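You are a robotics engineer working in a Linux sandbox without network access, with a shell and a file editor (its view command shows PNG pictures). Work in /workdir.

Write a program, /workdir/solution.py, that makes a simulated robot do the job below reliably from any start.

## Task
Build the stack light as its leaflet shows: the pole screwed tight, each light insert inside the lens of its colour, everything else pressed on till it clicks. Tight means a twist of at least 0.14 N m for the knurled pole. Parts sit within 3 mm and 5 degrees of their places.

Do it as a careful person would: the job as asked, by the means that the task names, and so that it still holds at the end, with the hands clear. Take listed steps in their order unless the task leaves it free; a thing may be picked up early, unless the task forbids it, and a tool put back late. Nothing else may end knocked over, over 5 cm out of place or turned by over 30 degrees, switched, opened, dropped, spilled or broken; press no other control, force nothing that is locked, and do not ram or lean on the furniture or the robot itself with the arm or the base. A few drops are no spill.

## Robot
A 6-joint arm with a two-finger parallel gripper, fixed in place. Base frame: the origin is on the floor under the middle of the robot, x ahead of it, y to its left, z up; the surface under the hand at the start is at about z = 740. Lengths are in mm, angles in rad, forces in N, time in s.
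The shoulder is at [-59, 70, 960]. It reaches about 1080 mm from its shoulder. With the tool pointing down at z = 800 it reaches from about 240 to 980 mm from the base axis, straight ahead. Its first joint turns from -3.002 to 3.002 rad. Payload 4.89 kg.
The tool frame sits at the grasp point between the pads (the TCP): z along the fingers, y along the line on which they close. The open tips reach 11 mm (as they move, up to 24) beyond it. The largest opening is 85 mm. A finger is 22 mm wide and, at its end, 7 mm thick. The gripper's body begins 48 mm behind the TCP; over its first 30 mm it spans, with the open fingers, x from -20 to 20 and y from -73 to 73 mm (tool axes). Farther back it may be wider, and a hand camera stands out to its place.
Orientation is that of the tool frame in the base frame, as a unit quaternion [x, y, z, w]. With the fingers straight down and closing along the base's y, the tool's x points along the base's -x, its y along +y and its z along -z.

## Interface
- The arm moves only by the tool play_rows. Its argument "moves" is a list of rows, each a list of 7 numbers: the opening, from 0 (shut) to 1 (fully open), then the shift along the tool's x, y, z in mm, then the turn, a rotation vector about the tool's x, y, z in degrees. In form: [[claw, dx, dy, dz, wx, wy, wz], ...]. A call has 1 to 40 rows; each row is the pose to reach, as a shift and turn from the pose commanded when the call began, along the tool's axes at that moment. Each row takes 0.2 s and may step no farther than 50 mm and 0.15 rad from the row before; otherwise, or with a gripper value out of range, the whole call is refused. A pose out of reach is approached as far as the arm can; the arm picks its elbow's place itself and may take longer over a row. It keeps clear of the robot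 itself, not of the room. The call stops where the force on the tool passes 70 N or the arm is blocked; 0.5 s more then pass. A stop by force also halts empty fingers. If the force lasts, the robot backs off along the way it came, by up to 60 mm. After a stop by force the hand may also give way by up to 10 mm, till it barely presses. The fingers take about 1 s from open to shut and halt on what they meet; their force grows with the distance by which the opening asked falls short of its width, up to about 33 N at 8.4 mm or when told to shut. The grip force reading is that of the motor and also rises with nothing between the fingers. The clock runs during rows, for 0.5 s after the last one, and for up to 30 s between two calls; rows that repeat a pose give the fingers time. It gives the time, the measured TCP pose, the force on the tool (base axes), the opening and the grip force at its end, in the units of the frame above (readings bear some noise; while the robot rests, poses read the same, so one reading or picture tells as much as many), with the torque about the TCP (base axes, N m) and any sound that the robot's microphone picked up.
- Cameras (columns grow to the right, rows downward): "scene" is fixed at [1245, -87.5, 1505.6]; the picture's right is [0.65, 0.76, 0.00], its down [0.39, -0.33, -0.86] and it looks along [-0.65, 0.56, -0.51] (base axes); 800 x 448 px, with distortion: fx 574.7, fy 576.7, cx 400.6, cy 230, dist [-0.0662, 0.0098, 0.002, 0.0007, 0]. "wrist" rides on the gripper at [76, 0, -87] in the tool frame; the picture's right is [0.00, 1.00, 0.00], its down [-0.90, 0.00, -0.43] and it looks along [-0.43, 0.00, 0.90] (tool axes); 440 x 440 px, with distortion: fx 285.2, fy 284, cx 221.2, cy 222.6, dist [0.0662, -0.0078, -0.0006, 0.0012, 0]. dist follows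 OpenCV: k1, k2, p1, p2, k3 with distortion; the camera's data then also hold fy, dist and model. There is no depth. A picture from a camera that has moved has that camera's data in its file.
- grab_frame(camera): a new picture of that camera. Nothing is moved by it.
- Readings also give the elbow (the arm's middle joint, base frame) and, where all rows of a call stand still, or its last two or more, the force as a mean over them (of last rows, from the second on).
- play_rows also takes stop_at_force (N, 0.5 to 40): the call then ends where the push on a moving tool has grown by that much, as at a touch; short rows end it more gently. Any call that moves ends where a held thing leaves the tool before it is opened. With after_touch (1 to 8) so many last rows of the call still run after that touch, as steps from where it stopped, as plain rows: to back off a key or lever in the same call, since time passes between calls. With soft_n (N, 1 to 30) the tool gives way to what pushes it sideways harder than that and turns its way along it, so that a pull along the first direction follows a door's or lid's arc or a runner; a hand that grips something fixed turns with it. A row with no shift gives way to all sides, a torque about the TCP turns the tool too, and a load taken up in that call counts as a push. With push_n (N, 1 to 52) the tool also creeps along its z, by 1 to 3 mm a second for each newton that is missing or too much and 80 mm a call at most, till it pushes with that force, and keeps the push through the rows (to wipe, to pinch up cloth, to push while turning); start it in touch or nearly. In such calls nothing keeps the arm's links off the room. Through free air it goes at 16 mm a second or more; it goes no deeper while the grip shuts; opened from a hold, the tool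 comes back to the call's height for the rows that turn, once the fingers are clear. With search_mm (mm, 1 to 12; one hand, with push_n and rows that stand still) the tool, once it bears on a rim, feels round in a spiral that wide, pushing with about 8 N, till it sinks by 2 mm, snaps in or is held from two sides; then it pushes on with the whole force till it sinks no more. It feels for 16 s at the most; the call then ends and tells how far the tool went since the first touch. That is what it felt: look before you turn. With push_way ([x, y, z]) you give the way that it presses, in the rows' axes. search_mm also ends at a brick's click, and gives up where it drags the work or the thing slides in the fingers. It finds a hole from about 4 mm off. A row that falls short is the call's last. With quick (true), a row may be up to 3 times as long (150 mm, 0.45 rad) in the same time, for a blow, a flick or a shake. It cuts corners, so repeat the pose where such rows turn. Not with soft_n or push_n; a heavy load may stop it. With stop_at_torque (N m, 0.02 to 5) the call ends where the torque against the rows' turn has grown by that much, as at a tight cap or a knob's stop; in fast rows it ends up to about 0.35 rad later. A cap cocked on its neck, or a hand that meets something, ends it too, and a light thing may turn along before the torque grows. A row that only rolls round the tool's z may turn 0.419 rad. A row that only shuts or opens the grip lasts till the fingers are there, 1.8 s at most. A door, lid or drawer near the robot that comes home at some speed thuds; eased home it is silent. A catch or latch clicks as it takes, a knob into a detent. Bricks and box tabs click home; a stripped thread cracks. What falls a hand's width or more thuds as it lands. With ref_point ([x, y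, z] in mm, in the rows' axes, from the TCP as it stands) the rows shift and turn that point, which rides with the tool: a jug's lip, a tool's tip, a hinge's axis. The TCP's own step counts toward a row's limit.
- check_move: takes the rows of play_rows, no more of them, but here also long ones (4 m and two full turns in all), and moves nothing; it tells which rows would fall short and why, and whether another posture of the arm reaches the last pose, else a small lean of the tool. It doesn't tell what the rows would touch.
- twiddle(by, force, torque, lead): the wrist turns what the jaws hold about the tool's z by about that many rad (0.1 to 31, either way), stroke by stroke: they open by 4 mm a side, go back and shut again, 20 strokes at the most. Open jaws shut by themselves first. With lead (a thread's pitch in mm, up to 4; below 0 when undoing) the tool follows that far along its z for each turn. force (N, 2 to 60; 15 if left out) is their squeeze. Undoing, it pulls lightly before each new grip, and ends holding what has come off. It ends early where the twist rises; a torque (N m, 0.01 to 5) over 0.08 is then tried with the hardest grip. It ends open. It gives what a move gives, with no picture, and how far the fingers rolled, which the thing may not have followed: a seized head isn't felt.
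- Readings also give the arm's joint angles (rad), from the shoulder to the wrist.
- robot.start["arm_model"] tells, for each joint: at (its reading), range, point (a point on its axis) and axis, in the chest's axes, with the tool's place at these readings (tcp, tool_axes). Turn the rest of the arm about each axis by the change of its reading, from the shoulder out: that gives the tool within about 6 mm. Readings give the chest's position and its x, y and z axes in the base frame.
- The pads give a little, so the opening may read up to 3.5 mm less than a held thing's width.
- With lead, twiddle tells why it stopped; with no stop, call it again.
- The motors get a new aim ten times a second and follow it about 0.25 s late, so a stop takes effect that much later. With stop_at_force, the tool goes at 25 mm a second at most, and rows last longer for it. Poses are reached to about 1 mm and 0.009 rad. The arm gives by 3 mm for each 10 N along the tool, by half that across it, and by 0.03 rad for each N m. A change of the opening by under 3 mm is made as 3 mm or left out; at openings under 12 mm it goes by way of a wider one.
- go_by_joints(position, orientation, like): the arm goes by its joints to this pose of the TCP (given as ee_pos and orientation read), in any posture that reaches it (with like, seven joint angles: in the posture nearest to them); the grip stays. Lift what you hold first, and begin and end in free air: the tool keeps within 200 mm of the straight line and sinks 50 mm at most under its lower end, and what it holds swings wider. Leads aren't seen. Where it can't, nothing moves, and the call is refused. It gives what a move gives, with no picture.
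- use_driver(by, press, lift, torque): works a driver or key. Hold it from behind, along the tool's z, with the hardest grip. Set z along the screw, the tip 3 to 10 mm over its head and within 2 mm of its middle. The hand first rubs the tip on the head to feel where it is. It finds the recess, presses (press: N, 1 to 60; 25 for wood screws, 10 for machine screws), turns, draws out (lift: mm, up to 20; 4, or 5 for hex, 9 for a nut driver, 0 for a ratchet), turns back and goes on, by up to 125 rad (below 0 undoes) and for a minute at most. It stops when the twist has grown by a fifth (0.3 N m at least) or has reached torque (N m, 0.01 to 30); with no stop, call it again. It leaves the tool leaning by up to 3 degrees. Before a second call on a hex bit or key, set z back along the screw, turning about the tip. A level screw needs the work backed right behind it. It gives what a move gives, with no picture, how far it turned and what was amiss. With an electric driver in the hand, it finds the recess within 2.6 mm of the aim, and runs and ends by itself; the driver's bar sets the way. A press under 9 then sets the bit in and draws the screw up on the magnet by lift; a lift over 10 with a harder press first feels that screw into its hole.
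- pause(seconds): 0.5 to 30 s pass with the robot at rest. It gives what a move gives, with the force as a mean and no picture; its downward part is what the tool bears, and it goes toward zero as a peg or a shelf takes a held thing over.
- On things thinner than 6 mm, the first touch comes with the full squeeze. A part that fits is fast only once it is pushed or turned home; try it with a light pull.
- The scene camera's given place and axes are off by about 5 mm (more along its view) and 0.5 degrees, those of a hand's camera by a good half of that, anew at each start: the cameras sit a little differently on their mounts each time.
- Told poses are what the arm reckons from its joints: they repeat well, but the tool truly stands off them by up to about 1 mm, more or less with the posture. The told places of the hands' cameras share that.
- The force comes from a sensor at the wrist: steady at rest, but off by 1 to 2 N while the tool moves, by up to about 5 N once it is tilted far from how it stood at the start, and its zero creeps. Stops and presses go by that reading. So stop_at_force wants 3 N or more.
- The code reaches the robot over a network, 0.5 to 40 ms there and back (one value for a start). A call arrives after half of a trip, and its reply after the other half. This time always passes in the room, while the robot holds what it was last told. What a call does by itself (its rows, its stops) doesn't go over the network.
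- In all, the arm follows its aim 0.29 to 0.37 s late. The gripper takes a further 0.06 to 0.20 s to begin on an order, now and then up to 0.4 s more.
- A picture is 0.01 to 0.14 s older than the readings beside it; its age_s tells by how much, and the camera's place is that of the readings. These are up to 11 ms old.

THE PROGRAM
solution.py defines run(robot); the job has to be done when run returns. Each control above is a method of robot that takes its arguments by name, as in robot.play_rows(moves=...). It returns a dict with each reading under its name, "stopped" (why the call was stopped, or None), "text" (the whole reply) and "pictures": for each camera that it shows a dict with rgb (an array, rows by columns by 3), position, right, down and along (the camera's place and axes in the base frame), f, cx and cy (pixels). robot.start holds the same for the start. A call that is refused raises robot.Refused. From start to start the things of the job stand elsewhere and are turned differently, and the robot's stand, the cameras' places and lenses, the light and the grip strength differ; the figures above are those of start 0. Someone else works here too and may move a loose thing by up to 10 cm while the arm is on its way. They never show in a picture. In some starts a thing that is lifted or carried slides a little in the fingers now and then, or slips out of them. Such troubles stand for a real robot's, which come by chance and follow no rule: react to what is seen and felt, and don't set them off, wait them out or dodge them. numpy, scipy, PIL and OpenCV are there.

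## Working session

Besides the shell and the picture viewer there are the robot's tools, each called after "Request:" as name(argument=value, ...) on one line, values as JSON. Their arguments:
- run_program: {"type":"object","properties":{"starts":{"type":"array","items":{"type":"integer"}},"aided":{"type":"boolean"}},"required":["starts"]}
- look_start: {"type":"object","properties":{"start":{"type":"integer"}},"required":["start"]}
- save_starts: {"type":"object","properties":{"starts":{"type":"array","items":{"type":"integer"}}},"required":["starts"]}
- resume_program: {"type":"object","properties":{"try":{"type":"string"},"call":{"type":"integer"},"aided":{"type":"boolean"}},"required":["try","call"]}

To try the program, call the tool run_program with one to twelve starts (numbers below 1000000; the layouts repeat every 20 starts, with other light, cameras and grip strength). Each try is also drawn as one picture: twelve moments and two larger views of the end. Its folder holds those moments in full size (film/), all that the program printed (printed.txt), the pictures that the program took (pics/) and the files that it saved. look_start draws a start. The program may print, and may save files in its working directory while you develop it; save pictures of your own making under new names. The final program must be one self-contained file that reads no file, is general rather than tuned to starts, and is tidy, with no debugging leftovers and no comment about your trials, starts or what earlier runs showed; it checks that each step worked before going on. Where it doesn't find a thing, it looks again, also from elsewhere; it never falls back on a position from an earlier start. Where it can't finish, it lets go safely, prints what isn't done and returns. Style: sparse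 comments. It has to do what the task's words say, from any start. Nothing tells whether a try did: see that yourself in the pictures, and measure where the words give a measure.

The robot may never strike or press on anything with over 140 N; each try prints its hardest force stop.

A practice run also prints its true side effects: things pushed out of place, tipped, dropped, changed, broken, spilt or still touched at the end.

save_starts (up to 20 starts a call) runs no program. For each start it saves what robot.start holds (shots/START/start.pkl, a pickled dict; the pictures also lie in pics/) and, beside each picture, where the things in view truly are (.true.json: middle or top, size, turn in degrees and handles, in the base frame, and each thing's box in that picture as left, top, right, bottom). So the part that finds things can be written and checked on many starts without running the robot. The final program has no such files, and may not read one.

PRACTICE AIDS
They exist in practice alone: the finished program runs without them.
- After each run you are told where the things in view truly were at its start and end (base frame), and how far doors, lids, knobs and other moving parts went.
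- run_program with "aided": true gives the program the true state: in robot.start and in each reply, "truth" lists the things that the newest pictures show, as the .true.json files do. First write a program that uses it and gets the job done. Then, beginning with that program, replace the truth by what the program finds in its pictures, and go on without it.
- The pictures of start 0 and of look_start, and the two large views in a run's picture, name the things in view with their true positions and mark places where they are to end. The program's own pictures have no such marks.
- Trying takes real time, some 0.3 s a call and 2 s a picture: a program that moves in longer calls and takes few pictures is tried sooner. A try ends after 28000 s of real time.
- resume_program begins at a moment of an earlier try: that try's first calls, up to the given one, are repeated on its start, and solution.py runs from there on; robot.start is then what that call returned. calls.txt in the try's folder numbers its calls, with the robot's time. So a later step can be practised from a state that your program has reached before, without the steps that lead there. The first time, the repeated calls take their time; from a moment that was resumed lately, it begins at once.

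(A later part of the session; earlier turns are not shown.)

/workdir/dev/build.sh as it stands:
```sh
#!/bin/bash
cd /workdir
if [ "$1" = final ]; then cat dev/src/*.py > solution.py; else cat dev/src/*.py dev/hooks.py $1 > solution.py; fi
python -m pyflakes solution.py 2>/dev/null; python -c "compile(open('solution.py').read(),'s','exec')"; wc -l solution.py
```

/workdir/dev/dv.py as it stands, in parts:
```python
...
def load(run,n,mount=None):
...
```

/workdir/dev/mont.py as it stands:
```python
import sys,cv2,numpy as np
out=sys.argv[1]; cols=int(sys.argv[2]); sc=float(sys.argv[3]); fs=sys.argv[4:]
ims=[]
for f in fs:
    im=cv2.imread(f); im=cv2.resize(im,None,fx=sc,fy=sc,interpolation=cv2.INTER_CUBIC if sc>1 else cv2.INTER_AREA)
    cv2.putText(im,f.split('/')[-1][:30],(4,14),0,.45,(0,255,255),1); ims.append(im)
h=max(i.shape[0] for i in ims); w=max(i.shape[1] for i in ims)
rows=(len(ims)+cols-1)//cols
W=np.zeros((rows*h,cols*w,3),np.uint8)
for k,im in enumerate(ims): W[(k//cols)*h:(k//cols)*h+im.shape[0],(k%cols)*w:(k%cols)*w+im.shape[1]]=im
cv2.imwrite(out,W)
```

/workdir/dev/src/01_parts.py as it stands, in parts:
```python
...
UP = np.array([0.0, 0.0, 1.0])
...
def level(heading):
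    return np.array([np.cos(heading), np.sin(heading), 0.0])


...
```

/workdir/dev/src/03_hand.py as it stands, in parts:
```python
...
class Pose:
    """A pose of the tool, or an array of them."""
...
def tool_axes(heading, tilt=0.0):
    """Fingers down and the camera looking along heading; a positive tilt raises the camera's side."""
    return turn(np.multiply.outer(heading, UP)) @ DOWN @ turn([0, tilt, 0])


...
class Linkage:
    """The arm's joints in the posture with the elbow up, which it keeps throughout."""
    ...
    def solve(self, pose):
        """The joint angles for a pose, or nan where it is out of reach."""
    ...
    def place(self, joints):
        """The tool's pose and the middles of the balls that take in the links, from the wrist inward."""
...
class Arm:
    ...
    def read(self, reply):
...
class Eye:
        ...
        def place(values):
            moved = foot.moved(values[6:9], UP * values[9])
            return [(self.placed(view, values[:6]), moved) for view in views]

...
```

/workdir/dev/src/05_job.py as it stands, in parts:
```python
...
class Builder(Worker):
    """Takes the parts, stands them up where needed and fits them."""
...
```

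Request:
run_program(starts=[20,21,22,23,24,25,26,27,28,29], aided=true)

```text
start 20: the program ran to its end; ended at 82 s after 52 calls; force stops 0; side effects: none; picture: runs/008_start20/film.png
truly, at the start (base frame, mm): knurled pole middle [760.0, 685.0, 754.0], turned 10.0 degrees; black terminal base middle [266.0, 656.0, 761.0], turned 46.0 degrees; green light insert middle [340.0, 556.0, 749.0], turned -8.0 degrees; green lens middle [394.0, 740.0, 766.0], turned -91.0 degrees; orange light insert middle [595.0, 667.0, 749.0], turned -85.0 degrees; orange lens middle [140.0, 553.0, 766.0], turned 113.0 degrees; red light insert middle [493.0, 646.0, 749.0], turned 48.0 degrees; red lens middle [470.0, 773.0, 766.0], turned 62.0 degrees; black top cover middle [411.0, 483.0, 748.0], turned 98.0 degrees; brass cup holder middle [0.0, 565.0, 763.0], turned -90.0 degrees; brass cup holder middle [-60.0, 565.0, 763.0], turned -90.0 degrees; brass cup holder middle [0.0, 620.0, 763.0], turned -90.0 degrees; black thumb nut middle [62.0, 595.0, 747.0], turned -90.0 degrees; brass cup holder middle [-60.0, 620.0, 763.0], turned -90.0 degrees; red suction cup middle [10.0, 675.0, 755.0], turned -90.0 degrees; red suction cup middle [-55.0, 675.0, 755.0], turned -90.0 degrees
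truly, at the end (base frame, mm): knurled pole middle [760.0, 685.0, 754.0], turned 10.0 degrees; black terminal base middle [266.0, 656.0, 761.0], turned 46.0 degrees; green light insert middle [340.0, 556.0, 749.0], turned -8.0 degrees; green lens middle [394.0, 740.0, 766.0], turned -91.0 degrees; orange light insert middle [595.0, 667.0, 749.0], turned -85.0 degrees; orange lens middle [140.0, 553.0, 766.0], turned 113.0 degrees; red light insert middle [493.0, 646.0, 749.0], turned 48.0 degrees; red lens middle [470.0, 773.0, 766.0], turned 62.0 degrees; black top cover middle [411.0, 483.0, 748.0], turned 98.0 degrees; black thumb nut middle [62.0, 595.0, 747.0], turned -90.0 degrees; stack light leaflet middle [420.0, 934.0, 873.0], turned 0.0 degrees
[420.2 624.7 756.3] [1.4 1.3 4.1] [-0.27, 0.21, -0.49] 6
calls 52 shots 17 time 81.9 cpu 6

start 21: the program ran to its end; ended at 77 s after 50 calls; force stops 0; side effects: none; picture: runs/008_start21/film.png
truly, at the start (base frame, mm): knurled pole middle [549.0, 677.0, 754.0], turned -150.0 degrees; black terminal base middle [463.0, 584.0, 761.0], turned 120.0 degrees; green light insert middle [201.0, 599.0, 749.0], turned 37.0 degrees; green lens middle [334.0, 506.0, 766.0], turned -149.0 degrees; orange light insert middle [536.0, 521.0, 749.0], turned 138.0 degrees; orange lens middle [466.0, 671.0, 766.0], turned 95.0 degrees; red light insert middle [219.0, 681.0, 749.0], turned 105.0 degrees; red lens middle [368.0, 756.0, 766.0], turned 143.0 degrees; black top cover middle [317.0, 432.0, 748.0], turned 8.0 degrees; brass cup holder middle [-50.0, 620.0, 763.0], turned -90.0 degrees; brass cup holder middle [-50.0, 565.0, 763.0], turned -90.0 degrees; red suction cup middle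 [-40.0, 675.0, 755.0], turned -90.0 degrees; black thumb nut middle [12.0, 595.0, 747.0], turned -90.0 degrees; brass cup holder middle [-110.0, 620.0, 763.0], turned -90.0 degrees; brass cup holder middle [-110.0, 565.0, 763.0], turned -90.0 degrees; red suction cup middle [-105.0, 675.0, 755.0], turned -90.0 degrees
truly, at the end (base frame, mm): knurled pole middle [549.0, 677.0, 754.0], turned -150.0 degrees; black terminal base middle [463.0, 584.0, 761.0], turned 120.0 degrees; green light insert middle [201.0, 599.0, 749.0], turned 37.0 degrees; green lens middle [334.0, 506.0, 766.0], turned -149.0 degrees; orange light insert middle [536.0, 521.0, 749.0], turned 138.0 degrees; orange lens middle [466.0, 671.0, 766.0], turned 95.0 degrees; red light insert middle [219.0, 681.0, 749.0], turned 105.0 degrees; red lens middle [368.0, 756.0, 766.0], turned 143.0 degrees; black top cover middle [317.0, 432.0, 748.0], turned 8.0 degrees; black thumb nut middle [12.0, 595.0, 747.0], turned -90.0 degrees; brass cup holder middle [-50.0, 565.0, 763.0], turned -90.0 degrees; brass cup holder middle [-50.0, 620.0, 763.0], turned -90.0 degrees; red suction cup middle [-40.0, 675.0, 755.0], turned -90.0 degrees
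[370.  624.6 756.1] [ 1.4 -0.1  2.7] [-0.19, 0.19, -0.25] 6
calls 50 shots 17 time 76.6 cpu 6

start 22: the program ran to its end; ended at 74 s after 50 calls; force stops 0; side effects: none; picture: runs/008_start22/film.png
truly, at the start (base frame, mm): knurled pole middle [732.0, 458.0, 754.0], turned -172.0 degrees; black terminal base middle [319.0, 470.0, 761.0], turned 0.0 degrees; green light insert middle [347.0, 585.0, 749.0], turned 143.0 degrees; green lens middle [600.0, 648.0, 766.0], turned 135.0 degrees; orange light insert middle [669.0, 733.0, 749.0], turned 120.0 degrees; orange lens middle [486.0, 742.0, 766.0], turned 151.0 degrees; red light insert middle [172.0, 524.0, 749.0], turned -89.0 degrees; red lens middle [379.0, 731.0, 766.0], turned -87.0 degrees; black top cover middle [260.0, 617.0, 748.0], turned -39.0 degrees; brass cup holder middle [-10.0, 565.0, 763.0], turned -90.0 degrees; brass cup holder middle [50.0, 565.0, 763.0], turned -90.0 degrees; brass cup holder middle [-10.0, 620.0, 763.0], turned -90.0 degrees; brass cup holder middle [50.0, 620.0, 763.0], turned -90.0 degrees; red suction cup middle [-5.0, 675.0, 755.0], turned -90.0 degrees; black thumb nut middle [112.0, 595.0, 747.0], turned -90.0 degrees; red suction cup middle [60.0, 675.0, 755.0], turned -90.0 degrees
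truly, at the end (base frame, mm): knurled pole middle [732.0, 458.0, 754.0], turned -172.0 degrees; black terminal base middle [319.0, 470.0, 761.0], turned 0.0 degrees; green light insert middle [347.0, 585.0, 749.0], turned 143.0 degrees; green lens middle [600.0, 648.0, 766.0], turned 135.0 degrees; orange light insert middle [669.0, 733.0, 749.0], turned 120.0 degrees; orange lens middle [486.0, 742.0, 766.0], turned 151.0 degrees; red light insert middle [172.0, 524.0, 749.0], turned -89.0 degrees; red lens middle [379.0, 731.0, 766.0], turned -87.0 degrees; black top cover middle [260.0, 617.0, 748.0], turned -39.0 degrees; black thumb nut middle [112.0, 595.0, 747.0], turned -90.0 degrees; red suction cup middle [60.0, 675.0, 755.0], turned -90.0 degrees; brass cup holder middle [50.0, 565.0, 763.0], turned -90.0 degrees; brass cup holder middle [-10.0, 565.0, 763.0], turned -90.0 degrees; stack light leaflet middle [473.0, 919.0, 873.0], turned -4.0 degrees
[470.8 624.2 757.2] [ 2.5 -1.2 -0.7] [-0.24, 0.2, 0.01] 6
calls 50 shots 17 time 73.5 cpu 6

start 23: the program ran to its end; ended at 36 s after 23 calls; force stops 0; side effects: none; picture: runs/008_start23/film.png
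truly, at the start (base frame, mm): knurled pole middle [491.0, 674.0, 754.0], turned -134.0 degrees; black terminal base middle [272.0, 715.0, 761.0], turned 154.0 degrees; green light insert middle [421.0, 694.0, 749.0], turned 92.0 degrees; green lens middle [607.0, 536.0, 766.0], turned 62.0 degrees; orange light insert middle [443.0, 471.0, 749.0], turned -150.0 degrees; orange lens middle [443.0, 593.0, 766.0], turned 16.0 degrees; red light insert middle [570.0, 748.0, 749.0], turned -29.0 degrees; red lens middle [137.0, 561.0, 766.0], turned -2.0 degrees; black top cover middle [36.0, 743.0, 748.0], turned -168.0 degrees
truly, at the end (base frame, mm): knurled pole middle [491.0, 674.0, 754.0], turned -134.0 degrees; black terminal base middle [272.0, 715.0, 761.0], turned 154.0 degrees; green light insert middle [421.0, 694.0, 749.0], turned 92.0 degrees; green lens middle [607.0, 536.0, 766.0], turned 62.0 degrees; orange light insert middle [443.0, 471.0, 749.0], turned -150.0 degrees; orange lens middle [443.0, 593.0, 766.0], turned 16.0 degrees; red light insert middle [570.0, 748.0, 749.0], turned -29.0 degrees; red lens middle [137.0, 561.0, 766.0], turned -2.0 degrees; black top cover middle [36.0, 743.0, 748.0], turned -168.0 degrees; black thumb nut middle [-38.0, 545.0, 747.0], turned -90.0 degrees; brass cup holder middle [-100.0, 515.0, 763.0], turned -90.0 degrees; brass cup holder middle [-100.0, 570.0, 763.0], turned -90.0 degrees
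Traceback (most recent call last):
  File "solution.py", line 1451, in run
    try: _run(p)
         ~~~~^^^
  File "solution.py", line 1459, in _run
    V+=b.view_from(bench.point(x, y), 380, heading=heading_of(bench.axes[:, 1]), tilts=(-0.1, -0.3, 0.15, 0.4, 0.6))
       ~~~~~~~~~~~^^^^^^^^^^^^^^^^^^^^^^^^^^^^^^^^^^^^^^^^^^^^^^^^^^^^^^^^^^^^^^^^^^^^^^^^^^^^^^^^^^^^^^^^^^^^^^^^^^
  File "solution.py", line 1124, in view_from
    return [self.eye.shot()] if self.go_to_see(target, distance, **wishes) else []
                                ~~~~~~~~~~~~~~^^^^^^^^^^^^^^^^^^^^^^^^^^^^
  File "solution.py", line 1119, in go_to_see
    self.go(joints[k])
    ~~~~~~~^^^^^^^^^^^
  File "solution.py", line 1098, in go
    self.glide(self.arm.joints, end)
    ~~~~~~~~~~^^^^^^^^^^^^^^^^^^^^^^
  File "solution.py", line 1089, in glide
    raise Setback(f"the arm stopped on its way ({self.arm.stopped})")
<run_path>.Setback: the arm stopped on its way (None)
calls 23 shots 8 time 35.9 cpu 5

start 24: the program ran to its end; ended at 72 s after 49 calls; force stops 0; side effects: none; picture: runs/008_start24/film.png
truly, at the start (base frame, mm): knurled pole middle [279.0, 589.0, 754.0], turned 36.0 degrees; black terminal base middle [-50.0, 803.0, 761.0], turned -139.0 degrees; green light insert middle [375.0, 822.0, 749.0], turned -68.0 degrees; green lens middle [524.0, 527.0, 766.0], turned 31.0 degrees; orange light insert middle [155.0, 823.0, 749.0], turned -17.0 degrees; orange lens middle [283.0, 854.0, 766.0], turned -131.0 degrees; red light insert middle [177.0, 892.0, 749.0], turned -59.0 degrees; red lens middle [475.0, 661.0, 766.0], turned 15.0 degrees; black top cover middle [40.0, 811.0, 748.0], turned 44.0 degrees; brass cup holder middle [-210.0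, 665.0, 763.0], turned -90.0 degrees; brass cup holder middle [-150.0, 665.0, 763.0], turned -90.0 degrees; brass cup holder middle [-210.0, 720.0, 763.0], turned -90.0 degrees; brass cup holder middle [-150.0, 720.0, 763.0], turned -90.0 degrees; black thumb nut middle [-88.0, 695.0, 747.0], turned -90.0 degrees; red suction cup middle [-205.0, 775.0, 755.0], turned -90.0 degrees; red suction cup middle [-140.0, 775.0, 755.0], turned -90.0 degrees
truly, at the end (base frame, mm): knurled pole middle [279.0, 589.0, 754.0], turned 36.0 degrees; black terminal base middle [-50.0, 803.0, 761.0], turned -139.0 degrees; green light insert middle [375.0, 822.0, 749.0], turned -68.0 degrees; green lens middle [524.0, 527.0, 766.0], turned 31.0 degrees; orange light insert middle [155.0, 823.0, 749.0], turned -17.0 degrees; orange lens middle [283.0, 854.0, 766.0], turned -131.0 degrees; red light insert middle [177.0, 892.0, 749.0], turned -59.0 degrees; red lens middle [475.0, 661.0, 766.0], turned 15.0 degrees; black top cover middle [40.0, 811.0, 748.0], turned 44.0 degrees; black thumb nut middle [-88.0, 695.0, 747.0], turned -90.0 degrees; red suction cup middle [-140.0, 775.0, 755.0], turned -90.0 degrees; brass cup holder middle [-150.0, 720.0, 763.0], turned -90.0 degrees; brass cup holder middle [-150.0, 665.0, 763.0], turned -90.0 degrees; red suction cup middle [-205.0, 775.0, 755.0], turned -90.0 degrees; brass cup holder middle [-210.0, 720.0, 763.0], turned -90.0 degrees; red suction cup middle [-240.0, 835.0, 755.0], turned -90.0 degrees
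[270.  725.1 757.6] [ 2.7 -0.9  0.4] [0.17, 0.32, -0.0] 6
calls 49 shots 17 time 71.8 cpu 7

start 25: the program ran to its end; ended at 37 s after 23 calls; force stops 0; side effects: none; picture: runs/008_start25/film.png
truly, at the start (base frame, mm): knurled pole middle [674.0, 701.0, 754.0], turned 87.0 degrees; black terminal base middle [370.0, 689.0, 761.0], turned -59.0 degrees; green light insert middle [302.0, 547.0, 749.0], turned -131.0 degrees; green lens middle [515.0, 532.0, 766.0], turned 118.0 degrees; orange light insert middle [436.0, 614.0, 749.0], turned 57.0 degrees; orange lens middle [238.0, 595.0, 766.0], turned 103.0 degrees; red light insert middle [80.0, 741.0, 749.0], turned -12.0 degrees; red lens middle [342.0, 477.0, 766.0], turned -16.0 degrees; black top cover middle [189.0, 695.0, 748.0], turned 170.0 degrees
truly, at the end (base frame, mm): knurled pole middle [674.0, 701.0, 754.0], turned 87.0 degrees; black terminal base middle [370.0, 689.0, 761.0], turned -59.0 degrees; green light insert middle [302.0, 547.0, 749.0], turned -131.0 degrees; green lens middle [515.0, 532.0, 766.0], turned 118.0 degrees; orange light insert middle [436.0, 614.0, 749.0], turned 57.0 degrees; orange lens middle [238.0, 595.0, 766.0], turned 103.0 degrees; red light insert middle [80.0, 741.0, 749.0], turned -12.0 degrees; red lens middle [342.0, 477.0, 766.0], turned -16.0 degrees; black top cover middle [189.0, 695.0, 748.0], turned 170.0 degrees; black thumb nut middle [12.0, 545.0, 747.0], turned -90.0 degrees; brass cup holder middle [-50.0, 515.0, 763.0], turned -90.0 degrees; brass cup holder middle [-50.0, 570.0, 763.0], turned -90.0 degrees; brass cup holder middle [-110.0, 515.0, 763.0], turned -90.0 degrees; brass cup holder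 middle [-110.0, 570.0, 763.0], turned -90.0 degrees
Traceback (most recent call last):
  File "solution.py", line 1451, in run
    try: _run(p)
         ~~~~^^^
  File "solution.py", line 1459, in _run
    V+=b.view_from(bench.point(x, y), 380, heading=heading_of(bench.axes[:, 1]), tilts=(-0.1, -0.3, 0.15, 0.4, 0.6))
       ~~~~~~~~~~~^^^^^^^^^^^^^^^^^^^^^^^^^^^^^^^^^^^^^^^^^^^^^^^^^^^^^^^^^^^^^^^^^^^^^^^^^^^^^^^^^^^^^^^^^^^^^^^^^^
  File "solution.py", line 1124, in view_from
    return [self.eye.shot()] if self.go_to_see(target, distance, **wishes) else []
                                ~~~~~~~~~~~~~~^^^^^^^^^^^^^^^^^^^^^^^^^^^^
  File "solution.py", line 1119, in go_to_see
    self.go(joints[k])
    ~~~~~~~^^^^^^^^^^^
  File "solution.py", line 1098, in go
    self.glide(self.arm.joints, end)
    ~~~~~~~~~~^^^^^^^^^^^^^^^^^^^^^^
  File "solution.py", line 1089, in glide
    raise Setback(f"the arm stopped on its way ({self.arm.stopped})")
<run_path>.Setback: the arm stopped on its way (None)
calls 23 shots 8 time 37.0 cpu 5

start 26: the program ran to its end; ended at 73 s after 50 calls; force stops 0; side effects: none; picture: runs/008_start26/film.png
truly, at the start (base frame, mm): knurled pole middle [580.0, 718.0, 754.0], turned 162.0 degrees; black terminal base middle [230.0, 537.0, 761.0], turned -106.0 degrees; green light insert middle [222.0, 731.0, 749.0], turned -24.0 degrees; green lens middle [434.0, 760.0, 766.0], turned -16.0 degrees; orange light insert middle [606.0, 617.0, 749.0], turned 149.0 degrees; orange lens middle [173.0, 619.0, 766.0], turned -45.0 degrees; red light insert middle [297.0, 529.0, 749.0], turned 103.0 degrees; red lens middle [465.0, 630.0, 766.0], turned 180.0 degrees; black top cover middle [92.0, 653.0, 748.0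], turned -132.0 degrees
truly, at the end (base frame, mm): knurled pole middle [580.0, 718.0, 754.0], turned 162.0 degrees; black terminal base middle [230.0, 537.0, 761.0], turned -106.0 degrees; green light insert middle [222.0, 731.0, 749.0], turned -24.0 degrees; green lens middle [434.0, 760.0, 766.0], turned -16.0 degrees; orange lens middle [173.0, 619.0, 766.0], turned -45.0 degrees; red light insert middle [297.0, 529.0, 749.0], turned 103.0 degrees; red lens middle [465.0, 630.0, 766.0], turned 180.0 degrees; black top cover middle [92.0, 653.0, 748.0], turned -132.0 degrees; stack light leaflet middle [287.0, 924.0, 873.0], turned 2.0 degrees
[320.7 624.8 756.3] [ 2.   1.9 -8.7] [0.0, 0.27, 0.01] 6
calls 50 shots 17 time 72.7 cpu 6

start 27: the program ran to its end; ended at 76 s after 50 calls; force stops 0; side effects: none; picture: runs/008_start27/film.png
truly, at the start (base frame, mm): knurled pole middle [171.0, 758.0, 754.0], turned -22.0 degrees; black terminal base middle [336.0, 859.0, 761.0], turned -57.0 degrees; green light insert middle [82.0, 787.0, 749.0], turned -57.0 degrees; green lens middle [622.0, 693.0, 766.0], turned -68.0 degrees; orange light insert middle [636.0, 853.0, 749.0], turned -39.0 degrees; orange lens middle [254.0, 814.0, 766.0], turned 174.0 degrees; red light insert middle [4.0, 650.0, 749.0], turned 12.0 degrees; red lens middle [436.0, 811.0, 766.0], turned 61.0 degrees; black top cover middle [149.0, 585.0, 748.0], turned -64.0 degrees; black thumb nut middle [-38.0, 695.0, 747.0], turned -90.0 degrees; brass cup holder middle [-100.0, 665.0, 763.0], turned -90.0 degrees; brass cup holder middle [-100.0, 720.0, 763.0], turned -90.0 degrees; brass cup holder middle [-160.0, 665.0, 763.0], turned -90.0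 degrees; red suction cup middle [-90.0, 775.0, 755.0], turned -90.0 degrees; brass cup holder middle [-160.0, 720.0, 763.0], turned -90.0 degrees; red suction cup middle [-155.0, 775.0, 755.0], turned -90.0 degrees
truly, at the end (base frame, mm): knurled pole middle [171.0, 758.0, 754.0], turned -22.0 degrees; black terminal base middle [336.0, 859.0, 761.0], turned -57.0 degrees; green light insert middle [82.0, 787.0, 749.0], turned -57.0 degrees; green lens middle [622.0, 693.0, 766.0], turned -68.0 degrees; orange light insert middle [636.0, 853.0, 749.0], turned -39.0 degrees; orange lens middle [254.0, 814.0, 766.0], turned 174.0 degrees; red light insert middle [4.0, 650.0, 749.0], turned 12.0 degrees; red lens middle [436.0, 811.0, 766.0], turned 61.0 degrees; black top cover middle [149.0, 585.0, 748.0], turned -64.0 degrees; stack light leaflet middle [320.0, 1034.0, 873.0], turned 0.0 degrees
[320.4 725.  756. ] [-1.2  1.1 -1.1] [-0.06, 0.01, -0.19] 6
calls 50 shots 17 time 75.6 cpu 6

start 28: the program ran to its end; ended at 85 s after 52 calls; force stops 0; side effects: none; picture: runs/008_start28/film.png
truly, at the start (base frame, mm): knurled pole middle [455.0, 552.0, 754.0], turned -30.0 degrees; black terminal base middle [40.0, 787.0, 761.0], turned -111.0 degrees; green light insert middle [359.0, 544.0, 749.0], turned -175.0 degrees; green lens middle [533.0, 800.0, 766.0], turned -86.0 degrees; orange light insert middle [363.0, 788.0, 749.0], turned -57.0 degrees; orange lens middle [461.0, 764.0, 766.0], turned 137.0 degrees; red light insert middle [263.0, 712.0, 749.0], turned 89.0 degrees; red lens middle [287.0, 823.0, 766.0], turned 60.0 degrees; black top cover middle [180.0, 742.0, 748.0], turned -144.0 degrees
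truly, at the end (base frame, mm): knurled pole middle [455.0, 552.0, 754.0], turned -30.0 degrees; black terminal base middle [40.0, 787.0, 761.0], turned -111.0 degrees; green light insert middle [359.0, 544.0, 749.0], turned -175.0 degrees; green lens middle [533.0, 800.0, 766.0], turned -86.0 degrees; orange light insert middle [363.0, 788.0, 749.0], turned -57.0 degrees; orange lens middle [461.0, 764.0, 766.0], turned 137.0 degrees; red light insert middle [263.0, 712.0, 749.0], turned 89.0 degrees; red lens middle [287.0, 823.0, 766.0], turned 60.0 degrees; black top cover middle [180.0, 742.0, 748.0], turned -144.0 degrees; black thumb nut middle [12.0, 645.0, 747.0], turned -90.0 degrees; red suction cup middle [-40.0, 725.0, 755.0], turned -90.0 degrees; brass cup holder middle [-50.0, 670.0, 763.0], turned -90.0 degrees; brass cup holder middle [-50.0, 615.0, 763.0], turned -90.0 degrees; stack light leaflet middle [370.0, 984.0, 873.0], turned 0.0 degrees; red suction cup middle [-105.0, 725.0, 755.0], turned -90.0 degrees; brass cup holder middle [-110.0, 670.0, 763.0], turned -90.0 degrees
[369.4 674.6 755.8] [ 1.   2.8 -0.9] [-0.31, -0.23, -0.02] 6
calls 52 shots 17 time 84.8 cpu 6

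start 29: the program ran to its end; ended at 74 s after 51 calls; force stops 0; side effects: none; picture: runs/008_start29/film.png
truly, at the start (base frame, mm): knurled pole middle [505.0, 646.0, 754.0], turned 171.0 degrees; black terminal base middle [295.0, 485.0, 761.0], turned -24.0 degrees; green light insert middle [405.0, 731.0, 749.0], turned -139.0 degrees; green lens middle [385.0, 432.0, 766.0], turned 27.0 degrees; orange light insert middle [709.0, 471.0, 749.0], turned -141.0 degrees; orange lens middle [606.0, 516.0, 766.0], turned -22.0 degrees; red light insert middle [794.0, 379.0, 749.0], turned 108.0 degrees; red lens middle [365.0, 531.0, 766.0], turned 17.0 degrees; black top cover middle [241.0, 594.0, 748.0], turned -122.0 degrees
truly, at the end (base frame, mm): knurled pole middle [505.0, 646.0, 754.0], turned 171.0 degrees; black terminal base middle [295.0, 485.0, 761.0], turned -24.0 degrees; green light insert middle [405.0, 731.0, 749.0], turned -139.0 degrees; green lens middle [385.0, 432.0, 766.0], turned 27.0 degrees; orange light insert middle [709.0, 471.0, 749.0], turned -141.0 degrees; orange lens middle [606.0, 516.0, 766.0], turned -22.0 degrees; red light insert middle [794.0, 379.0, 749.0], turned 108.0 degrees; red lens middle [365.0, 531.0, 766.0], turned 17.0 degrees; black top cover middle [241.0, 594.0, 748.0], turned -122.0 degrees; black thumb nut middle [217.0, 766.0, 747.0], turned -135.0 degrees; red suction cup middle [237.0, 859.0, 755.0], turned -135.0 degrees
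[491.4 533.7 756.3] [ 0.8 -0.9 -4. ] [-0.49, 0.02, -0.18] 6
calls 51 shots 17 time 74.1 cpu 6
```

```bash
cd /workdir; for s in 23 25; do tail -n 22 runs/008_start$s/log.txt | grep -a -B3 -A1 miss | tail -8| cut -c1-400; tail -n 2 runs/008_start$s/calls.txt | cut -c1-600; done; ls runs/008_start23
```

```text
   #23 rows9  t 35.9 p [ 192.2  373.3 1010. ] F [ 0.7 -0.5  0.3] M [0.07, 0.09, 0.03] w 85.1 0.0  {'out of reach, approached as far as the arm can': "row 5 (row 5: the arm would meet the robot's body; short by 12.0 mm and 0.0 rad)"}
      miss [121.8   1.6   1.2] [-0.1 -0.1 -0.2]
Traceback (most recent call last):
22 34.0 s grab_frame
23 35.9 s play_rows
   #23 rows9  t 37.0 p [ 189.8  374.8 1010.9] F [-0.1  0.7 -0.4] M [-0.07, -0.04, 0.01] w 85.1 0.0  {'out of reach, approached as far as the arm can': "row 7 (row 7: the arm would meet the robot's body; short by 32.0 mm and 0.0 rad)"}
      miss [68.   5.7  2.5] [-0.2  0.2 -0.1]
Traceback (most recent call last):
22 34.8 s grab_frame
23 37.0 s play_rows
calls.txt
film
film.png
log.txt
map.png
pics
printed.txt
shot001.pkl
shot002.pkl
shot003.pkl
shot004.pkl
shot005.pkl
shot006.pkl
shot007.pkl
shot008.pkl
solution.py
start.pkl
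```

```bash
cd /workdir; cat > dev/x_probe.py <<'E'

def _run(robot):
    import re
    b=Builder(robot); a=b.arm; L=b.linkage; out=[]
    first=True
    for az in (0.7,1.2,1.7):
      for z in (770,900,1010,1100):
        line=[]
        for dh,tilt in ((0,0),(0,-.4),(0,.8),(1.57,0),(2.6,0),(-1.57,0),(1.57,.9),(-1.57,.9),(2.6,.6)):
            rs=np.arange(560,200,-15); ax=tool_axes(az+dh,tilt)
            P=L.root*[1,1,0]+np.outer(rs,level(az))+z*UP
            w=Rotation.from_matrix(a.aim.axes.T@ax).as_rotvec(degrees=True)
            rows=[[1.0,*map(float,(p-a.aim.position)@a.aim.axes),*map(float,w)] for p in P]
            o=robot.r.check_move(moves=rows)
            if first: print(o); first=False
            m=re.search(r'row (\d+): ([^;]*)',o['text'])
            q=L.solve(Pose(P,np.tile(ax,(len(P),1,1))))
            line.append(f"{rs[int(m[1])-1]}{'B' if 'body' in m[2] else '?'}/{rs[~np.isnan(q[:,0])].min() if (~np.isnan(q[:,0])).any() else 0}" if m else '-')
            out.append((az,z,dh,tilt,o['text']))
        print(az,z,*line)
    pickle.dump(out,open('probe.pkl','wb'))
E
dev/build.sh dev/x_probe.py
```

```text
1475 solution.py
```

Request:
run_program(starts=[23], aided=true)

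```text
start 23: the program ran to its end; ended at 1 s after 108 calls; force stops 0; side effects: none; picture: runs/009_start23/film.png
truly, at the start (base frame, mm): knurled pole middle [491.0, 674.0, 754.0], turned -134.0 degrees; black terminal base middle [272.0, 715.0, 761.0], turned 154.0 degrees; green light insert middle [421.0, 694.0, 749.0], turned 92.0 degrees; green lens middle [607.0, 536.0, 766.0], turned 62.0 degrees; orange light insert middle [443.0, 471.0, 749.0], turned -150.0 degrees; orange lens middle [443.0, 593.0, 766.0], turned 16.0 degrees; red light insert middle [570.0, 748.0, 749.0], turned -29.0 degrees; red lens middle [137.0, 561.0, 766.0], turned -2.0 degrees; black top cover middle [36.0, 743.0, 748.0], turned -168.0 degrees
truly, at the end (base frame, mm): knurled pole middle [491.0, 674.0, 754.0], turned -134.0 degrees; black terminal base middle [272.0, 715.0, 761.0], turned 154.0 degrees; green light insert middle [421.0, 694.0, 749.0], turned 92.0 degrees; green lens middle [607.0, 536.0, 766.0], turned 62.0 degrees; orange light insert middle [443.0, 471.0, 749.0], turned -150.0 degrees; orange lens middle [443.0, 593.0, 766.0], turned 16.0 degrees; red light insert middle [570.0, 748.0, 749.0], turned -29.0 degrees; red lens middle [137.0, 561.0, 766.0], turned -2.0 degrees; black top cover middle [36.0, 743.0, 748.0], turned -168.0 degrees
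 body; short by 13.0 mm and 0.0 rad; another posture of the arm reaches the last pose)", 'would fall short': "row 21, 22, 23, 24 (row 21: the arm would meet the robot's body; short by 13.0 mm and 0.0 rad; another posture of the arm reaches the last pose)", 'truth': [{'name': 'knurled pole', 'centre': [491.0, 674.0, 754.0], 'size': [32.0, 32.0, 56.0], 'yaw': -134.0, 'tilt': 97, 'foot_top_z': [735.0, 774.0]}, {'name': 'black terminal base', 'centre': [272.0, 715.0, 761.0], 'size': [46.0, 46.0, 42.0], 'yaw': 154.0, 'tilt': 0, 'foot_top_z': [740.0, 782.0]}, {'name': 'green light insert', 'centre': [421.0, 694.0, 749.0], 'size': [18.0, 18.0, 32.0], 'yaw': 92.0, 'tilt': 90, 'foot_top_z': [740.0, 758.0]}, {'name': 'green lens', 'centre': [607.0, 536.0, 766.0], 'size': [46.0, 46.0, 52.0], 'yaw': 62.0, 'tilt': 0, 'foot_top_z': [740.0, 792.0]}, {'name': 'orange light insert', 'centre': [443.0, 471.0, 749.0], 'size': [18.0, 18.0, 32.0], 'yaw': -150.0, 'tilt': 90, 'foot_top_z': [740.0, 758.0]}, {'name': 'orange lens', 'centre': [443.0, 593.0, 766.0], 'size': [46.0, 46.0, 52.0], 'yaw': 16.0, 'tilt': 0, 'foot_top_z': [740.0, 792.0]}, {'name': 'red light insert', 'centre': [570.0, 748.0, 749.0], 'size': [18.0, 18.0, 32.0], 'yaw': -29.0, 'tilt': 90, 'foot_top_z': [740.0, 758.0]}, {'name': 'red lens', 'centre': [137.0, 561.0, 766.0], 'size': [46.0, 46.0, 52.0], 'yaw': -2.0, 'tilt': 0, 'foot_top_z': [740.0, 792.0]}, {'name': 'black top cover', 'centre': [36.0, 743.0, 748.0], 'size': [46.0, 46.0, 17.0], 'yaw': -168.0, 'tilt': 0, 'foot_top_z': [740.0, 757.0]}], 'pictures': {}}
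0.7 770 260B/320 365B/410 - 260B/320 560?/380 260B/320 230B/245 - 560?/410
0.7 900 - 305B/410 - - 560?/380 - - 215B/215 560?/410
0.7 1010 - 215?/410 - - 560?/380 - 275B/245 215B/215 560?/410
0.7 1100 - 215?/410 - - 560?/380 - 320B/245 - 560?/410
1.2 770 260B/320 365B/410 - 260B/320 560?/380 260B/320 - 215B/215 560?/410
1.2 900 305B/320 350B/410 - 305B/320 560?/380 305B/320 215B/245 215B/215 560?/410
1.2 1010 365B/320 425B/410 - 365B/320 560?/380 365B/320 305B/245 215B/215 560?/410
1.2 1100 380B/320 470B/410 - 380B/320 560?/380 380B/320 335B/245 - 560?/410
1.7 770 260B/320 365B/410 - 560?/320 560?/380 260B/320 560B/245 - 560?/410
1.7 900 320B/320 365B/410 - 560?/320 560?/380 320B/320 560B/245 215B/215 560?/410
1.7 1010 380B/320 440B/410 - 560?/320 560?/380 380B/320 560B/245 215B/215 560B/410
1.7 1100 395B/320 560B/410 - 560?/320 560?/380 395B/320 560B/245 290B/215 560B/410
calls 0 shots 0 time 0.0 cpu 1
```

```bash
cd /workdir; cat > dev/t1.py <<'E'
exec(open('dev/dv.py').read())
import re
L=Linkage(pickle.load(open('runs/009_start23/start.pkl','rb'))); L.limits[:]=-9,9
out=pickle.load(open('runs/009_start23/probe.pkl','rb')); rs=np.arange(560,200,-15)
for az,z,dh,tilt,t in out:
    m=re.search(r'row (\d+): ([^;]*); short by ([\d.]+) mm',t)
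    if m and 'body' in m[2] and dh in(0,1.57):
        r=rs[int(m[1])-1]+(float(m[3]) if int(m[1])>1 else 0)
        q=L.solve(Pose(L.root*[1,1,0]+r*level(az)+z*UP,tool_axes(az+dh,tilt)))
        if not np.isnan(q[0]): print(az,z,dh,tilt,r,m[3],q[:5],L.place(q)[1][-1].round())
E
python dev/t1.py; python dev/mont.py view/a.png 2 1 shots/6/pics/000_scene.png shots/2/pics/000_scene.png
```

```text
0.7 1010 1.57 0.9 293.0 18.0 [ 0.88 -0.29  2.35  1.84  2.45] [-123.   -5. 1367.]
0.7 1100 1.57 0.9 331.0 11.0 [ 0.86 -0.29  2.11  1.62  2.45] [-123.   -2. 1367.]
1.2 900 0 0 322.0 17.0 [ 0.77 -0.31  2.49  2.17  1.57] [-129.    8. 1365.]
1.2 900 1.57 0 322.0 17.0 [ 0.77 -0.31  2.49  2.17  1.57] [-129.    8. 1365.]
1.2 1010 0 0 377.0 12.0 [ 0.84 -0.29  2.16  1.87  1.57] [-125.    1. 1367.]
1.2 1010 0 -0.4 442.0 17.0 [ 0.8  -0.3   2.32  2.39  1.42] [-127.    5. 1366.]
1.2 1010 1.57 0 377.0 12.0 [ 0.84 -0.29  2.16  1.87  1.57] [-125.    1. 1367.]
1.2 1010 1.57 0.9 311.0 6.0 [ 1.37 -0.24  2.32  1.87  2.45] [ -95.  -72. 1373.]
1.2 1100 0 0 394.0 14.0 [ 0.85 -0.29  1.92  1.64  1.57] [-123.   -0. 1367.]
1.2 1100 0 -0.4 474.0 4.0 [ 0.84 -0.29  2.07  2.16  1.43] [-124.    2. 1367.]
1.2 1100 1.57 0 394.0 14.0 [ 0.85 -0.29  1.92  1.64  1.57] [-123.   -0. 1367.]
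1.2 1100 1.57 0.9 347.0 12.0 [ 1.35 -0.25  2.08  1.64  2.46] [ -97.  -73. 1372.]
1.7 770 1.57 0.9 560 380.0 [1.8  0.74 1.9  2.51 2.46] [-139.  247. 1275.]
1.7 900 0 0 331.0 11.0 [ 1.28 -0.28  2.47  2.19  1.57] [-106.  -74. 1368.]
1.7 900 1.57 0.9 560 348.0 [1.8  0.48 1.86 2.22 2.46] [-119.  160. 1337.]
1.7 1010 0 0 392.0 12.0 [ 1.35 -0.25  2.13  1.88  1.57] [ -98.  -72. 1372.]
1.7 1010 0 -0.4 454.0 14.0 [ 1.32 -0.26  2.29  2.4   1.43] [-101.  -73. 1370.]
1.7 1010 1.57 0.9 560 331.0 [1.8  0.32 1.76 1.95 2.46] [-105.   99. 1363.]
1.7 1100 0 0 411.0 16.0 [ 1.37 -0.24  1.89  1.65  1.57] [ -96.  -73. 1372.]
1.7 1100 0 -0.4 560 281.0 [ 1.41 -0.06  1.89  2.21  1.46] [ -80.   -3. 1384.]
1.7 1100 1.57 0.9 560 333.0 [1.8  0.24 1.62 1.73 2.46] [ -97.   67. 1373.]
```

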